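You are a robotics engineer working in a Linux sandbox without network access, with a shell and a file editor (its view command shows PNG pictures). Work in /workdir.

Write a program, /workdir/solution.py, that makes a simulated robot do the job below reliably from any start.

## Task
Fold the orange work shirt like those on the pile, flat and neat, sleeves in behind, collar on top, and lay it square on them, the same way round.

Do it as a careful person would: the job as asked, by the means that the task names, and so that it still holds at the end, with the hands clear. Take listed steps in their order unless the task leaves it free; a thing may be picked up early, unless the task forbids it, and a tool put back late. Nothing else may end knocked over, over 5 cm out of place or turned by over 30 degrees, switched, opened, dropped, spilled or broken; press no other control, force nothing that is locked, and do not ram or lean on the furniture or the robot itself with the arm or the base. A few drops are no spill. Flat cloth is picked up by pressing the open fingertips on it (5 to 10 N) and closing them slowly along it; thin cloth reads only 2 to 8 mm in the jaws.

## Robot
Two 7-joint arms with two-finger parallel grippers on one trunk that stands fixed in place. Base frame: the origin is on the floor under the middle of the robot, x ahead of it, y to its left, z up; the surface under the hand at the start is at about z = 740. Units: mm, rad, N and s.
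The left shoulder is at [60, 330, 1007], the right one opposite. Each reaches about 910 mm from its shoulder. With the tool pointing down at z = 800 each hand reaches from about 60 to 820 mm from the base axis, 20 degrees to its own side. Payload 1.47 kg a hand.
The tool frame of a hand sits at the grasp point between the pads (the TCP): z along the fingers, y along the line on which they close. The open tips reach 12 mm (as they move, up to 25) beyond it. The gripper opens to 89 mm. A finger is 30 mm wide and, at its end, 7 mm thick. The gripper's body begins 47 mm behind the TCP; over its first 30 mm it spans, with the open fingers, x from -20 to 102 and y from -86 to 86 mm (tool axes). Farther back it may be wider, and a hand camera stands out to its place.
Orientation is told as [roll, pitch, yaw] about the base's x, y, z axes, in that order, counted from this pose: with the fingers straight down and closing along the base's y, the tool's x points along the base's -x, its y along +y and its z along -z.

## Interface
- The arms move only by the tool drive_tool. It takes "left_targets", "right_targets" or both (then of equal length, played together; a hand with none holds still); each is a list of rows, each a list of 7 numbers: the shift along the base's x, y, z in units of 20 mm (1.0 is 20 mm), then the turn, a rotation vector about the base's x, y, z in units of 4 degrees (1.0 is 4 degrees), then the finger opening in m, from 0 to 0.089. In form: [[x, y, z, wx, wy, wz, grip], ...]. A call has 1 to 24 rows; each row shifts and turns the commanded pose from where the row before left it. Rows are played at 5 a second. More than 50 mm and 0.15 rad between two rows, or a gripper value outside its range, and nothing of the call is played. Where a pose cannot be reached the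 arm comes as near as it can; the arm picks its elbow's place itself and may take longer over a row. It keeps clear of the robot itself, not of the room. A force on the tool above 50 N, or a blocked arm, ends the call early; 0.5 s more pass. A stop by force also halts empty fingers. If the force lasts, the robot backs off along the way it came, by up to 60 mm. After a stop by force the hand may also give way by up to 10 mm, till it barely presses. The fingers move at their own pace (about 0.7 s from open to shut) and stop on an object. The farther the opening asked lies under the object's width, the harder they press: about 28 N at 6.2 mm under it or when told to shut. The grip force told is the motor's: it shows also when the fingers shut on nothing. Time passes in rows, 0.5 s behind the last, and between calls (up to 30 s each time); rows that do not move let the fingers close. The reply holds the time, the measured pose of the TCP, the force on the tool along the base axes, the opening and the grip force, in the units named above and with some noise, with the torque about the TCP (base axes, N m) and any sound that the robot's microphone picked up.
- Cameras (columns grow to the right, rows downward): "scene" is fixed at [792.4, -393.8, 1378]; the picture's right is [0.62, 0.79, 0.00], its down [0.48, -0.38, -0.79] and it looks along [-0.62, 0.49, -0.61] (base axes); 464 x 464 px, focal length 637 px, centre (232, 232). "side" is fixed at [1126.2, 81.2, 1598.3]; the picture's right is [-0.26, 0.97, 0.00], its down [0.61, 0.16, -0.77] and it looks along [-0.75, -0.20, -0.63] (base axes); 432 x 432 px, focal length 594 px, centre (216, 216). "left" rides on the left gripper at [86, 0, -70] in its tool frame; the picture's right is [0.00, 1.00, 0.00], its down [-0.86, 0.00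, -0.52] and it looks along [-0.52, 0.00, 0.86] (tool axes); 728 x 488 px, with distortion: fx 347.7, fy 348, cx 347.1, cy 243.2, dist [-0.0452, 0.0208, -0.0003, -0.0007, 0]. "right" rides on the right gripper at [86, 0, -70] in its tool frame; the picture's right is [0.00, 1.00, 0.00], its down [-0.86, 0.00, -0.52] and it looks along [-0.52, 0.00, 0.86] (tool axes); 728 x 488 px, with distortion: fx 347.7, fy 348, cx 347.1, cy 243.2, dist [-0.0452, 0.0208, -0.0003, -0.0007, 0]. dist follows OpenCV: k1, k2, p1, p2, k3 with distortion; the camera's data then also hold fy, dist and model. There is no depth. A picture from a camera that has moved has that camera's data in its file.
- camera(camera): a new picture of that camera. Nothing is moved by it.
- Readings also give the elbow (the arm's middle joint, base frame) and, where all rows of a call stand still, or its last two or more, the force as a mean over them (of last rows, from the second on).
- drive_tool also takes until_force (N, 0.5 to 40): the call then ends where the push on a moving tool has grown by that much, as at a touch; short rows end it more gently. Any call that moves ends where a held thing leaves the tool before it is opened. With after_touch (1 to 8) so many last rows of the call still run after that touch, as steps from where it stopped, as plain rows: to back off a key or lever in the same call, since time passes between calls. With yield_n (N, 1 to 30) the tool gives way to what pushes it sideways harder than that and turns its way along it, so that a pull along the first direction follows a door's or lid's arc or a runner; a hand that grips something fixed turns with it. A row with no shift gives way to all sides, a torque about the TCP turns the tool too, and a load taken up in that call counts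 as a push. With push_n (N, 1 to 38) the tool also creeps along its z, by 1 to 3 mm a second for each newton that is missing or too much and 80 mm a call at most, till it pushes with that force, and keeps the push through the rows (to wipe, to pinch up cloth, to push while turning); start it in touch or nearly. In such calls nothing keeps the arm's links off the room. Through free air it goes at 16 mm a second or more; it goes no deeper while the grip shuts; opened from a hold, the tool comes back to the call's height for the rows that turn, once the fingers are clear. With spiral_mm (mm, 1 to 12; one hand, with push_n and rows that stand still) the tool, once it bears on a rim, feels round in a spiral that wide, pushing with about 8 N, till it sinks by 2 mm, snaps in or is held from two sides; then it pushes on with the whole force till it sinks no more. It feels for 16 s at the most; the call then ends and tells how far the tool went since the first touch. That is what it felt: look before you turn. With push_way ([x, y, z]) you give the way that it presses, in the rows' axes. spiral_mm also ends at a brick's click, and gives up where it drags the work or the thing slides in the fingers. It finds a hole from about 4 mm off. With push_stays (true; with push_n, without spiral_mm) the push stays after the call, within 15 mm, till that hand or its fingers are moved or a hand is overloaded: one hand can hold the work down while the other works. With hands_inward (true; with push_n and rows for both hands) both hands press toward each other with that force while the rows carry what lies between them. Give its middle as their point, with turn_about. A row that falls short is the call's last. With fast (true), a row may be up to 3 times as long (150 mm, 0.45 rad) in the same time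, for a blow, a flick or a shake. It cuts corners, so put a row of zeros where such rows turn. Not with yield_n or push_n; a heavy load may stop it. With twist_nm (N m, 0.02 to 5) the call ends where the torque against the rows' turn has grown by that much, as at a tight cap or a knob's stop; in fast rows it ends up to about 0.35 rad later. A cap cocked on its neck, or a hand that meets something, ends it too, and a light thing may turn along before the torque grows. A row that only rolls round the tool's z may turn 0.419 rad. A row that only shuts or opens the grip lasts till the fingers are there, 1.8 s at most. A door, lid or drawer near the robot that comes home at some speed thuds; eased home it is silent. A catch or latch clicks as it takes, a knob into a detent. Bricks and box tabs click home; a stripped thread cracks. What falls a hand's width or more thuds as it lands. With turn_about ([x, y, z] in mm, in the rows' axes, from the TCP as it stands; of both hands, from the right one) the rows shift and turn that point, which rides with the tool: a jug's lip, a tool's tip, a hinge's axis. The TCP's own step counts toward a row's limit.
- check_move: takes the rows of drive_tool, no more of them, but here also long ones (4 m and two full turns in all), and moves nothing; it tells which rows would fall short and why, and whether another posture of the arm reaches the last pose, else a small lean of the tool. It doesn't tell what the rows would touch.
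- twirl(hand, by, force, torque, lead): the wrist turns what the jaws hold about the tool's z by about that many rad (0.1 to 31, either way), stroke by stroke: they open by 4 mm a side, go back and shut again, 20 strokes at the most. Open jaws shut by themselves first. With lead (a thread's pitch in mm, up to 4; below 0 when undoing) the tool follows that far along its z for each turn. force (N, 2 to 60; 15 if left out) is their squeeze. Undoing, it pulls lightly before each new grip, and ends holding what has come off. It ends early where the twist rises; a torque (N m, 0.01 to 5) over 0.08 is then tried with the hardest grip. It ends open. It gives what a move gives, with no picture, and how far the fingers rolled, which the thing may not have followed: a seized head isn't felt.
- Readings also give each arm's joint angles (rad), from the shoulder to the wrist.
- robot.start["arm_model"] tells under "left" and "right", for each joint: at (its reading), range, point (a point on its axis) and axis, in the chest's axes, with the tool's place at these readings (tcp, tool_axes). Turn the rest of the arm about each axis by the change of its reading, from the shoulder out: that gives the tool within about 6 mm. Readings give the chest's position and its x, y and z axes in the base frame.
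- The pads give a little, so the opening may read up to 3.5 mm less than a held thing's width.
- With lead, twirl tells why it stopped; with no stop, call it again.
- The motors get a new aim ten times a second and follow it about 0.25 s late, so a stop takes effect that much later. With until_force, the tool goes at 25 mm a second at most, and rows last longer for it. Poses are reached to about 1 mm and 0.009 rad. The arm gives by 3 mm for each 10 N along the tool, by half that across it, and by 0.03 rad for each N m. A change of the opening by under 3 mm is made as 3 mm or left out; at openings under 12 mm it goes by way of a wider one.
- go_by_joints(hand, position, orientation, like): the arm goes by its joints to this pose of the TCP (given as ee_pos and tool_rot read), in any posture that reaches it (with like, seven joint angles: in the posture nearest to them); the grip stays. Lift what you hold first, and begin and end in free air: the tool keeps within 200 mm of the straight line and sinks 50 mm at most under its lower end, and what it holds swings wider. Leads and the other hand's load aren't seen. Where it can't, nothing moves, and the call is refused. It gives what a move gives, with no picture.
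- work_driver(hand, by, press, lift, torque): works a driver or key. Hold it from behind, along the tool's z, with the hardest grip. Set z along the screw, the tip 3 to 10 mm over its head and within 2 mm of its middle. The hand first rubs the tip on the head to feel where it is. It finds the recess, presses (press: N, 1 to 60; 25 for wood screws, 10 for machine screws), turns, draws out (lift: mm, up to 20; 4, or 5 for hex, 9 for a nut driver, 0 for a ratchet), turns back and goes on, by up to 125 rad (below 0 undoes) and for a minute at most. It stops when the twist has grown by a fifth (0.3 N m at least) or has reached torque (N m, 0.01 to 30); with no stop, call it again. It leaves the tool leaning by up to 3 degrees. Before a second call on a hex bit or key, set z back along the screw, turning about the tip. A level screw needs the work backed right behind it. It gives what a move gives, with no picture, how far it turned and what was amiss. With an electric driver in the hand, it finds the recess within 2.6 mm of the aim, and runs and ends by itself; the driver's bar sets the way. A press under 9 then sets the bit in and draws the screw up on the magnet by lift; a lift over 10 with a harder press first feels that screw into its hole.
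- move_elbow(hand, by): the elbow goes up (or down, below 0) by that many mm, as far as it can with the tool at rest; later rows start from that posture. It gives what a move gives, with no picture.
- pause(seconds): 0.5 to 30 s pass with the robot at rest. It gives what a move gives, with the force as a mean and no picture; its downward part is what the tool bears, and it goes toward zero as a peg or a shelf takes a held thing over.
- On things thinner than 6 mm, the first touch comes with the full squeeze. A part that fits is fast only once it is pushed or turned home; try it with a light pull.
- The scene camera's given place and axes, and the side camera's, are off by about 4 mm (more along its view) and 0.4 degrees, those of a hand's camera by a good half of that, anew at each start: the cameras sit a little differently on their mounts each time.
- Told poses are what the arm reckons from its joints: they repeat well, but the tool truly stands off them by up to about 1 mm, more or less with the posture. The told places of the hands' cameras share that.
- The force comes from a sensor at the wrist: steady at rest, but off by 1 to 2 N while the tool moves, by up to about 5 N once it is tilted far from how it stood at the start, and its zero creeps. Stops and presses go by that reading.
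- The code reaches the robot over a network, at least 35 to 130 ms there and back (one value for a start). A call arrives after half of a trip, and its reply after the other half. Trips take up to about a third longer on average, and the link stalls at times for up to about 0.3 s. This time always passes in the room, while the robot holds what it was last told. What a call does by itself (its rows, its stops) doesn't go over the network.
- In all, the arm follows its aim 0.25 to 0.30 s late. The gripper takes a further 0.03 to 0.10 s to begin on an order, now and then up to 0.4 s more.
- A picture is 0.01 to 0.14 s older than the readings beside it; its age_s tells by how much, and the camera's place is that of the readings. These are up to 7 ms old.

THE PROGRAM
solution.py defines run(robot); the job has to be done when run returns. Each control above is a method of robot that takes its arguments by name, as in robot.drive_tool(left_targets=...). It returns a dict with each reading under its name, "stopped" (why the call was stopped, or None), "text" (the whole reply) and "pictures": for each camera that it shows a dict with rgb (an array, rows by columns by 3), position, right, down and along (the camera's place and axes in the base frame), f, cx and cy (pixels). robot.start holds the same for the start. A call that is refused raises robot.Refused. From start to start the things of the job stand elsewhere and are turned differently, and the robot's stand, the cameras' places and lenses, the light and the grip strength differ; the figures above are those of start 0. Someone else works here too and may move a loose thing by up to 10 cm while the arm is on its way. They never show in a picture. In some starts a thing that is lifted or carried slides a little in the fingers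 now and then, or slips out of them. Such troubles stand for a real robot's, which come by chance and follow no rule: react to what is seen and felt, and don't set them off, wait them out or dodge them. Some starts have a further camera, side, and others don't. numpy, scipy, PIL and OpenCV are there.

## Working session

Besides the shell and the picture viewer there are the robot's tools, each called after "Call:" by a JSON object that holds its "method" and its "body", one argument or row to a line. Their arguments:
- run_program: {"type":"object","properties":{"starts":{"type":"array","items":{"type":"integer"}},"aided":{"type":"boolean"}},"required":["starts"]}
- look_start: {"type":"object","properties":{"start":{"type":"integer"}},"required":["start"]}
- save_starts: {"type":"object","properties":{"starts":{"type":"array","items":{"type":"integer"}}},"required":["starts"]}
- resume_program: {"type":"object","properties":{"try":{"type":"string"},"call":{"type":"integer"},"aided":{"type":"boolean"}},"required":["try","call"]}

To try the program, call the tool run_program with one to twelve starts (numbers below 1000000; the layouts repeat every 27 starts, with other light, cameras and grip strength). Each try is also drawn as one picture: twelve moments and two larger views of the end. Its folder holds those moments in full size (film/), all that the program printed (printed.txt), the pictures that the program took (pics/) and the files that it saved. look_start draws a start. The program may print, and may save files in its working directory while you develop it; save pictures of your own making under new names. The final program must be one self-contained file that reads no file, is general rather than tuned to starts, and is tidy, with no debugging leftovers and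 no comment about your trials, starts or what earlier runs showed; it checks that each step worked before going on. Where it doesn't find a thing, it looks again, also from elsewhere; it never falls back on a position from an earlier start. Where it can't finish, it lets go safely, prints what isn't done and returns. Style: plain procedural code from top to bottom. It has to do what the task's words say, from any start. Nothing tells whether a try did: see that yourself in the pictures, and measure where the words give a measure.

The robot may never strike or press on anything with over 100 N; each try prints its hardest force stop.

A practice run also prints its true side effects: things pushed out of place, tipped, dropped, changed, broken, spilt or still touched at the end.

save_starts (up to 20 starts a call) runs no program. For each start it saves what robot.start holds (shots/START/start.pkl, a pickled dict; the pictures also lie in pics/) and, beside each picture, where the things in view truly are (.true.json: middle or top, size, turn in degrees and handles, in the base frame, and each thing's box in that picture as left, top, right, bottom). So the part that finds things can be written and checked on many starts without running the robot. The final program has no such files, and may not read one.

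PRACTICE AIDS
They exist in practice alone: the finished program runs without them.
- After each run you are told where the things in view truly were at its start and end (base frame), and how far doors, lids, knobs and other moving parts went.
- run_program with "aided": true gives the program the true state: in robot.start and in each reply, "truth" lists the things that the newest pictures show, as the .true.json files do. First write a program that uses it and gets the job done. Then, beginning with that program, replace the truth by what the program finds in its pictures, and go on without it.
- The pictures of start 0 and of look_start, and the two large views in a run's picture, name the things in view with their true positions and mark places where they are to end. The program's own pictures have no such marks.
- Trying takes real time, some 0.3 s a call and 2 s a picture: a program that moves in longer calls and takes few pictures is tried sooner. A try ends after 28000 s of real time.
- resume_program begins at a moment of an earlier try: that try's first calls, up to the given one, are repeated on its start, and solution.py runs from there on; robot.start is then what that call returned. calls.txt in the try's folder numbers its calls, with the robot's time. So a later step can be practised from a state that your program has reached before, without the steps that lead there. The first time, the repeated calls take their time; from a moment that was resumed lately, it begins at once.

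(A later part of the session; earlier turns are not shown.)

Call:
{"method": "run_program", "body": {
  "starts": [297001,297002,297004,297005,297008,297010,297012,297014,297017,297018,297020,297024]
}}

```text
start 297001: the program ran to its end; ended at 163 s after 93 calls; force stops 0; side effects: none; picture: runs/079_start297001/film.png
truly, at the start (base frame, mm): orange work shirt middle [405.0, -105.0, 759.0], its own corners (two of the hem, then the upper outer ends) [[355.0, 140.0, 742.0], [298.0, -304.0, 745.0], [470.0, -293.0, 741.0], [448.0, 90.0, 741.0]], the middle of its top edge [509.0, -139.0, 742.0], 37% lying open
truly, at the end (base frame, mm): orange work shirt middle [540.0, -631.0, 809.0], its own corners (two of the hem, then the upper outer ends) [[660.0, -550.0, 800.0], [658.0, -620.0, 804.0], [592.0, -546.0, 800.0], [601.0, -662.0, 811.0]], the middle of its top edge [719.0, -576.0, 800.0], 30% lying open

start 297002: the program ran to its end; ended at 167 s after 92 calls; force stops 0; side effects: none; picture: runs/079_start297002/film.png
truly, at the start (base frame, mm): orange work shirt middle [397.0, -33.0, 759.0], its own corners (two of the hem, then the upper outer ends) [[317.0, 204.0, 742.0], [316.0, -243.0, 745.0], [485.0, -211.0, 741.0], [415.0, 167.0, 741.0]], the middle of its top edge [504.0, -53.0, 742.0], 37% lying open; folded orange work shirt middle [469.0, -537.0, 789.0], turned -93.0 degrees; folded orange work shirt middle [482.0, -532.0, 769.0], turned -92.0 degrees; folded orange work shirt middle [475.0, -542.0, 749.0], turned -94.0 degrees
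truly, at the end (base frame, mm): orange work shirt middle [456.0, -537.0, 810.0], its own corners (two of the hem, then the upper outer ends) [[592.0, -511.0, 800.0], [566.0, -573.0, 804.0], [527.0, -477.0, 800.0], [505.0, -590.0, 816.0]], the middle of its top edge [644.0, -542.0, 801.0], 29% lying open; folded orange work shirt middle [463.0, -539.0, 789.0], turned -92.0 degrees

start 297004: the program ran to its end; ended at 172 s after 93 calls; force stops 0; side effects: none; picture: runs/079_start297004/film.png
truly, at the start (base frame, mm): orange work shirt middle [457.0, -75.0, 759.0], its own corners (two of the hem, then the upper outer ends) [[415.0, 172.0, 742.0], [343.0, -269.0, 745.0], [515.0, -265.0, 741.0], [507.0, 119.0, 741.0]], the middle of its top edge [559.0, -112.0, 742.0], 37% lying open; folded orange work shirt middle [439.0, -601.0, 789.0], turned -85.0 degrees; folded orange work shirt middle [449.0, -588.0, 769.0], turned -84.0 degrees
truly, at the end (base frame, mm): orange work shirt middle [415.0, -606.0, 809.0], its own corners (two of the hem, then the upper outer ends) [[545.0, -555.0, 800.0], [531.0, -626.0, 804.0], [485.0, -535.0, 800.0], [467.0, -650.0, 810.0]], the middle of its top edge [605.0, -581.0, 800.0], 30% lying open; folded orange work shirt middle [428.0, -604.0, 789.0], turned -85.0 degrees

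start 297005: the program ran to its end; ended at 158 s after 89 calls; force stops 0; side effects: none; picture: runs/079_start297005/film.png
truly, at the start (base frame, mm): orange work shirt middle [461.0, 65.0, 759.0], its own corners (two of the hem, then the upper outer ends) [[477.0, 315.0, 742.0], [307.0, -99.0, 745.0], [476.0, -133.0, 741.0], [554.0, 243.0, 741.0]], the middle of its top edge [553.0, 6.0, 742.0], 37% lying open; folded orange work shirt middle [504.0, -442.0, 789.0], turned -72.0 degrees; folded orange work shirt middle [510.0, -440.0, 769.0], turned -71.0 degrees; folded orange work shirt middle [507.0, -444.0, 749.0], turned -74.0 degrees
truly, at the end (base frame, mm): orange work shirt middle [506.0, -446.0, 809.0], its own corners (two of the hem, then the upper outer ends) [[615.0, -369.0, 800.0], [635.0, -437.0, 804.0], [561.0, -361.0, 800.0], [566.0, -472.0, 809.0]], the middle of its top edge [681.0, -369.0, 800.0], 30% lying open; folded orange work shirt middle [517.0, -438.0, 789.0], turned -69.0 degrees

start 297008: the program ran to its end; ended at 149 s after 86 calls; force stops 0; side effects: none; picture: runs/079_start297008/film.png
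truly, at the start (base frame, mm): orange work shirt middle [544.0, 87.0, 759.0], its own corners (two of the hem, then the upper outer ends) [[520.0, 336.0, 742.0], [418.0, -99.0, 745.0], [590.0, -106.0, 741.0], [607.0, 277.0, 741.0]], the middle of its top edge [644.0, 43.0, 742.0], 37% lying open; folded orange work shirt middle [570.0, -438.0, 789.0], turned -101.0 degrees; folded orange work shirt middle [582.0, -439.0, 769.0], turned -100.0 degrees; folded orange work shirt middle [575.0, -441.0, 749.0], turned -103.0 degrees
truly, at the end (base frame, mm): orange work shirt middle [565.0, -448.0, 810.0], its own corners (two of the hem, then the upper outer ends) [[689.0, -459.0, 802.0], [670.0, -508.0, 804.0], [646.0, -399.0, 800.0], [607.0, -497.0, 811.0]], the middle of its top edge [752.0, -475.0, 801.0], 29% lying open; folded orange work shirt middle [575.0, -444.0, 789.0], turned -100.0 degrees

start 297010: the program ran to its end; ended at 176 s after 91 calls; force stops 0; side effects: none; picture: runs/079_start297010/film.png
truly, at the start (base frame, mm): orange work shirt middle [463.0, 65.0, 759.0], its own corners (two of the hem, then the upper outer ends) [[358.0, 292.0, 742.0], [404.0, -153.0, 745.0], [569.0, -103.0, 741.0], [460.0, 265.0, 741.0]], the middle of its top edge [572.0, 55.0, 742.0], 37% lying open
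truly, at the end (base frame, mm): orange work shirt middle [592.0, -430.0, 810.0], its own corners (two of the hem, then the upper outer ends) [[731.0, -375.0, 800.0], [705.0, -436.0, 804.0], [684.0, -353.0, 801.0], [626.0, -473.0, 809.0]], the middle of its top edge [778.0, -433.0, 800.0], 29% lying open; folded orange work shirt middle [601.0, -434.0, 789.0], turned -90.0 degrees

start 297012: the program ran to its end; ended at 170 s after 88 calls; force stops 0; side effects: none; picture: runs/079_start297012/film.png
truly, at the start (base frame, mm): orange work shirt middle [579.0, 85.0, 759.0], its own corners (two of the hem, then the upper outer ends) [[560.0, 335.0, 742.0], [448.0, -98.0, 745.0], [620.0, -110.0, 741.0], [646.0, 274.0, 741.0]], the middle of its top edge [677.0, 38.0, 742.0], 37% lying open
truly, at the end (base frame, mm): orange work shirt middle [587.0, -454.0, 810.0], its own corners (two of the hem, then the upper outer ends) [[724.0, -420.0, 800.0], [699.0, -479.0, 804.0], [657.0, -400.0, 800.0], [636.0, -491.0, 813.0]], the middle of its top edge [776.0, -444.0, 800.0], 29% lying open; folded orange work shirt middle [600.0, -458.0, 789.0], turned -89.0 degrees

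start 297014: the program ran to its end; ended at 163 s after 91 calls; force stops 0; side effects: none; picture: runs/079_start297014/film.png
truly, at the start (base frame, mm): orange work shirt middle [451.0, -83.0, 759.0], its own corners (two of the hem, then the upper outer ends) [[332.0, 137.0, 742.0], [407.0, -304.0, 745.0], [568.0, -244.0, 741.0], [436.0, 116.0, 741.0]], the middle of its top edge [561.0, -86.0, 742.0], 37% lying open; folded orange work shirt middle [454.0, -578.0, 789.0], turned -99.0 degrees; folded orange work shirt middle [466.0, -581.0, 769.0], turned -98.0 degrees; folded orange work shirt middle [459.0, -583.0, 749.0], turned -100.0 degrees
truly, at the end (base frame, mm): orange work shirt middle [445.0, -581.0, 809.0], its own corners (two of the hem, then the upper outer ends) [[593.0, -558.0, 800.0], [568.0, -629.0, 802.0], [527.0, -528.0, 801.0], [480.0, -622.0, 818.0]], the middle of its top edge [630.0, -608.0, 801.0], 29% lying open; folded orange work shirt middle [452.0, -583.0, 789.0], turned -99.0 degrees

start 297017: the program ran to its end; ended at 164 s after 88 calls; force stops 0; side effects: none; picture: runs/079_start297017/film.png
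truly, at the start (base frame, mm): orange work shirt middle [488.0, 48.0, 759.0], its own corners (two of the hem, then the upper outer ends) [[419.0, 288.0, 742.0], [396.0, -158.0, 745.0], [567.0, -135.0, 741.0], [516.0, 246.0, 741.0]], the middle of its top edge [594.0, 22.0, 742.0], 37% lying open; folded orange work shirt middle [473.0, -483.0, 789.0], turned -75.0 degrees; folded orange work shirt middle [479.0, -478.0, 769.0], turned -74.0 degrees
truly, at the end (base frame, mm): orange work shirt middle [480.0, -488.0, 810.0], its own corners (two of the hem, then the upper outer ends) [[585.0, -411.0, 800.0], [590.0, -463.0, 804.0], [546.0, -392.0, 800.0], [515.0, -491.0, 806.0]], the middle of its top edge [660.0, -423.0, 800.0], 29% lying open; folded orange work shirt middle [485.0, -483.0, 789.0], turned -74.0 degrees

start 297018: the program ran to its end; ended at 159 s after 87 calls; force stops 0; side effects: none; picture: runs/079_start297018/film.png
truly, at the start (base frame, mm): orange work shirt middle [452.0, 96.0, 759.0], its own corners (two of the hem, then the upper outer ends) [[367.0, 331.0, 742.0], [374.0, -116.0, 745.0], [543.0, -81.0, 741.0], [466.0, 295.0, 741.0]], the middle of its top edge [559.0, 77.0, 742.0], 37% lying open
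truly, at the end (base frame, mm): orange work shirt middle [524.0, -440.0, 809.0], its own corners (two of the hem, then the upper outer ends) [[667.0, -426.0, 800.0], [640.0, -481.0, 804.0], [623.0, -393.0, 800.0], [557.0, -496.0, 815.0]], the middle of its top edge [708.0, -471.0, 800.0], 29% lying open

start 297020: the program ran to its end; ended at 156 s after 88 calls; force stops 0; side effects: none; picture: runs/079_start297020/film.png
truly, at the start (base frame, mm): orange work shirt middle [458.0, -15.0, 759.0], its own corners (two of the hem, then the upper outer ends) [[403.0, 229.0, 742.0], [357.0, -216.0, 745.0], [528.0, -201.0, 741.0], [497.0, 181.0, 741.0]], the middle of its top edge [563.0, -47.0, 742.0], 37% lying open
truly, at the end (base frame, mm): orange work shirt middle [557.0, -546.0, 810.0], its own corners (two of the hem, then the upper outer ends) [[693.0, -552.0, 802.0], [671.0, -598.0, 803.0], [640.0, -500.0, 800.0], [597.0, -601.0, 808.0]], the middle of its top edge [741.0, -583.0, 801.0], 29% lying open; folded orange work shirt middle [564.0, -545.0, 789.0], turned -103.0 degrees

start 297024: the program ran to its end; ended at 154 s after 89 calls; force stops 0; side effects: none; picture: runs/079_start297024/film.png
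truly, at the start (base frame, mm): orange work shirt middle [418.0, -77.0, 759.0], its own corners (two of the hem, then the upper outer ends) [[364.0, 167.0, 742.0], [314.0, -277.0, 745.0], [486.0, -264.0, 741.0], [458.0, 119.0, 741.0]], the middle of its top edge [522.0, -109.0, 742.0], 37% lying open; folded orange work shirt middle [534.0, -613.0, 789.0], turned -73.0 degrees; folded orange work shirt middle [540.0, -611.0, 769.0], turned -72.0 degrees; folded orange work shirt middle [537.0, -615.0, 749.0], turned -74.0 degrees
truly, at the end (base frame, mm): orange work shirt middle [526.0, -610.0, 810.0], its own corners (two of the hem, then the upper outer ends) [[641.0, -535.0, 800.0], [650.0, -595.0, 802.0], [566.0, -525.0, 800.0], [577.0, -632.0, 807.0]], the middle of its top edge [700.0, -549.0, 800.0], 30% lying open
```

```bash
cd /workdir && python3 dev/fin2.py runs/079_*; cat runs/079_*/printed.txt | wc -c; cmp solution.py dev/main_078.py && cmp solution.py runs/079_start297024/solution.py && echo same
```

```text
079_start297001  pile [353. 282.] shirt [377. 285.] end [377. 286.] beyond[near,right,far,left] [ 9.  4. 16.  3.] collar off -2 
079_start297002  pile [359. 284.] shirt [375. 287.] end [375. 287.] beyond[near,right,far,left] [ 1. -1. 16.  6.] collar off -4 
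079_start297004  pile [354. 280.] shirt [378. 288.] end [376. 288.] beyond[near,right,far,left] [ 8.  4. 16.  4.] collar off 4 
079_start297005  pile [359. 286.] shirt [377. 295.] end [377. 295.] beyond[near,right,far,left] [ 4.  6. 14.  3.] collar off 6 
079_start297008  pile [358. 286.] shirt [377. 291.] end [378. 290.] beyond[near,right,far,left] [ 3.  7. 18. -2.] collar off 3 
079_start297010  pile [351. 278.] shirt [368. 276.] end [372. 278.] beyond[near,right,far,left] [ 3. -2. 14.  1.] collar off -1 
079_start297012  pile [355. 282.] shirt [384. 292.] end [382. 294.] beyond[near,right,far,left] [11.  0. 18. 10.] collar off 5 
079_start297014  pile [356. 284.] shirt [369. 287.] end [369. 287.] beyond[near,right,far,left] [ 2.  2. 12.  2.] collar off -0 
079_start297017  pile [352. 278.] shirt [366. 285.] end [365. 284.] beyond[near,right,far,left] [ 2.  4. 12.  4.] collar off 6 
079_start297018  pile [353. 282.] shirt [366. 288.] end [367. 290.] beyond[near,right,far,left] [-2.  8. 15. -1.] collar off 8 
079_start297020  pile [352. 281.] shirt [366. 287.] end [369. 286.] beyond[near,right,far,left] [-0.  4. 14.  2.] collar off 2 
079_start297024  pile [355. 282.] shirt [373. 287.] end [374. 287.] beyond[near,right,far,left] [ 4. -1. 14.  6.] collar off -4 
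0
same
```

View /tmp/e.png

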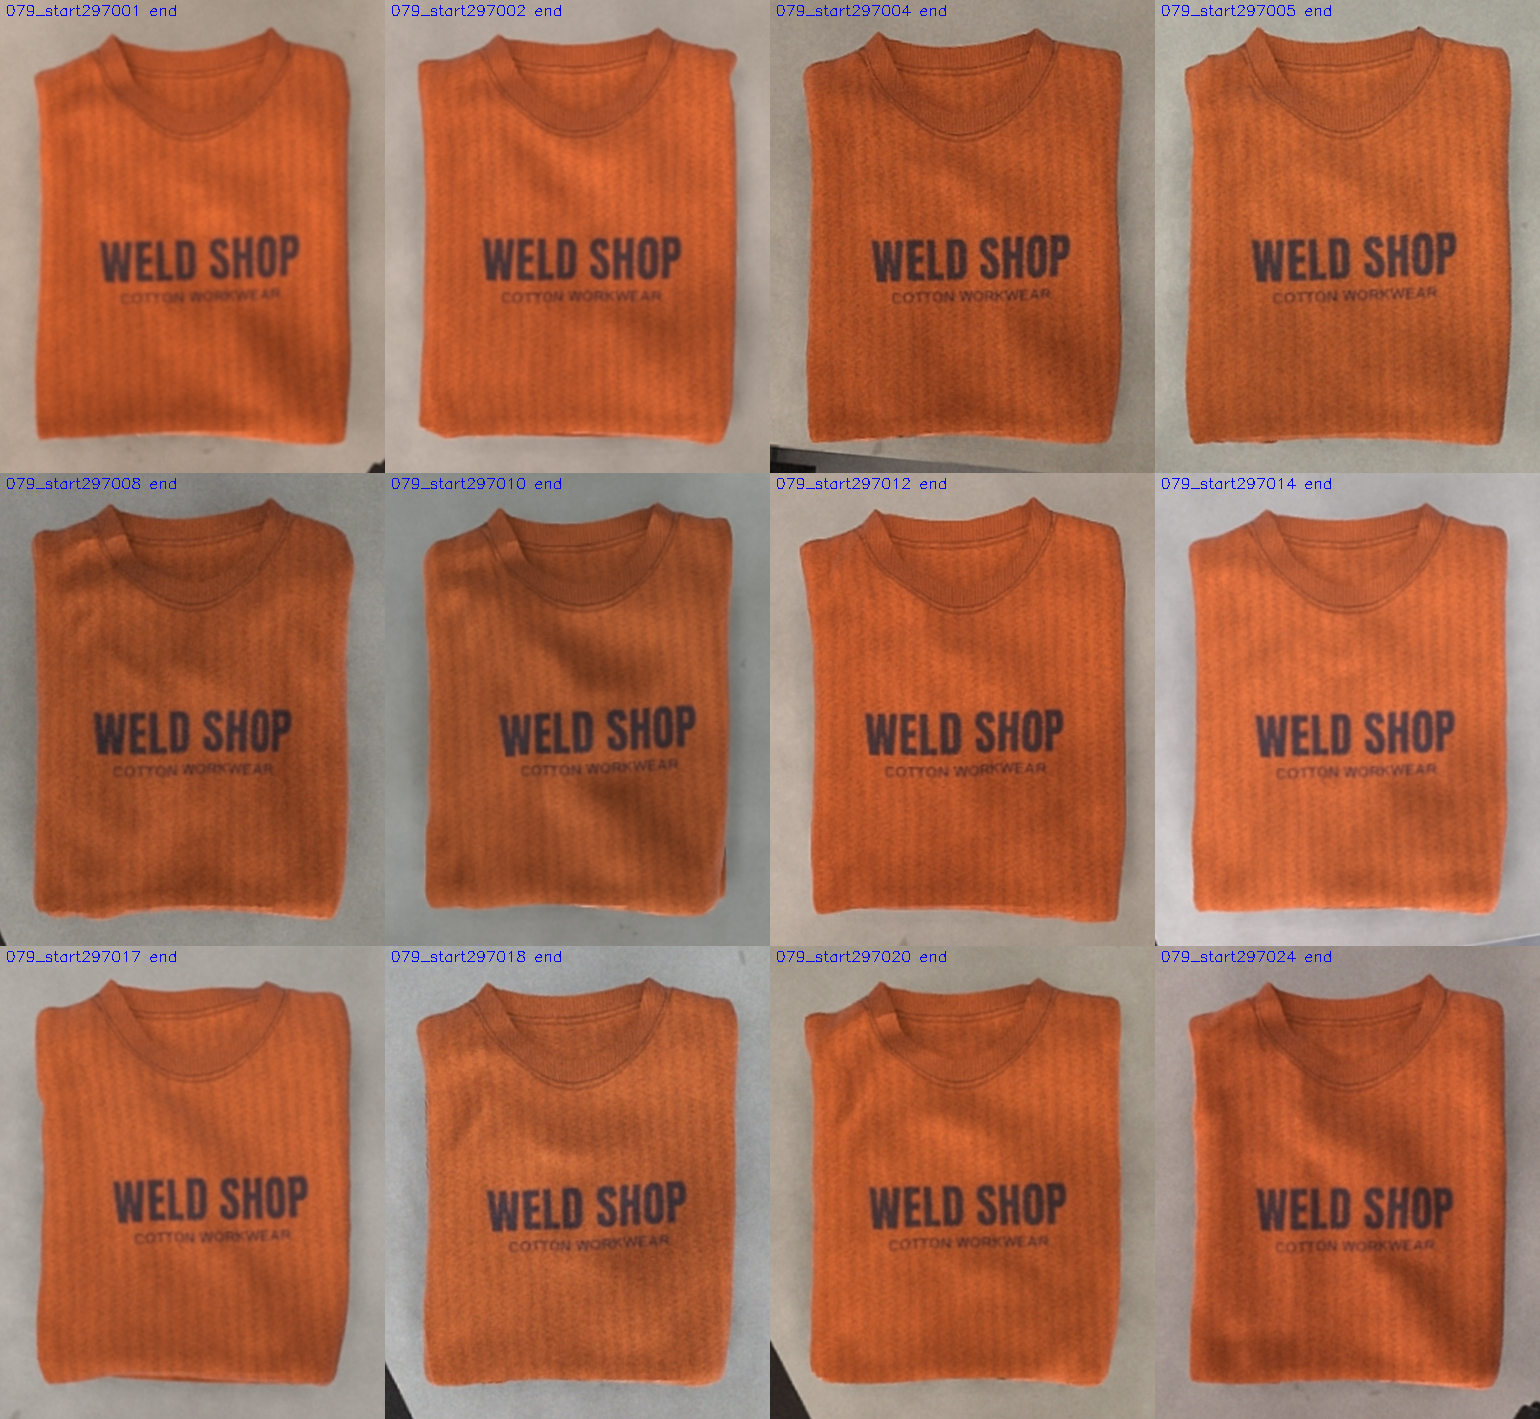

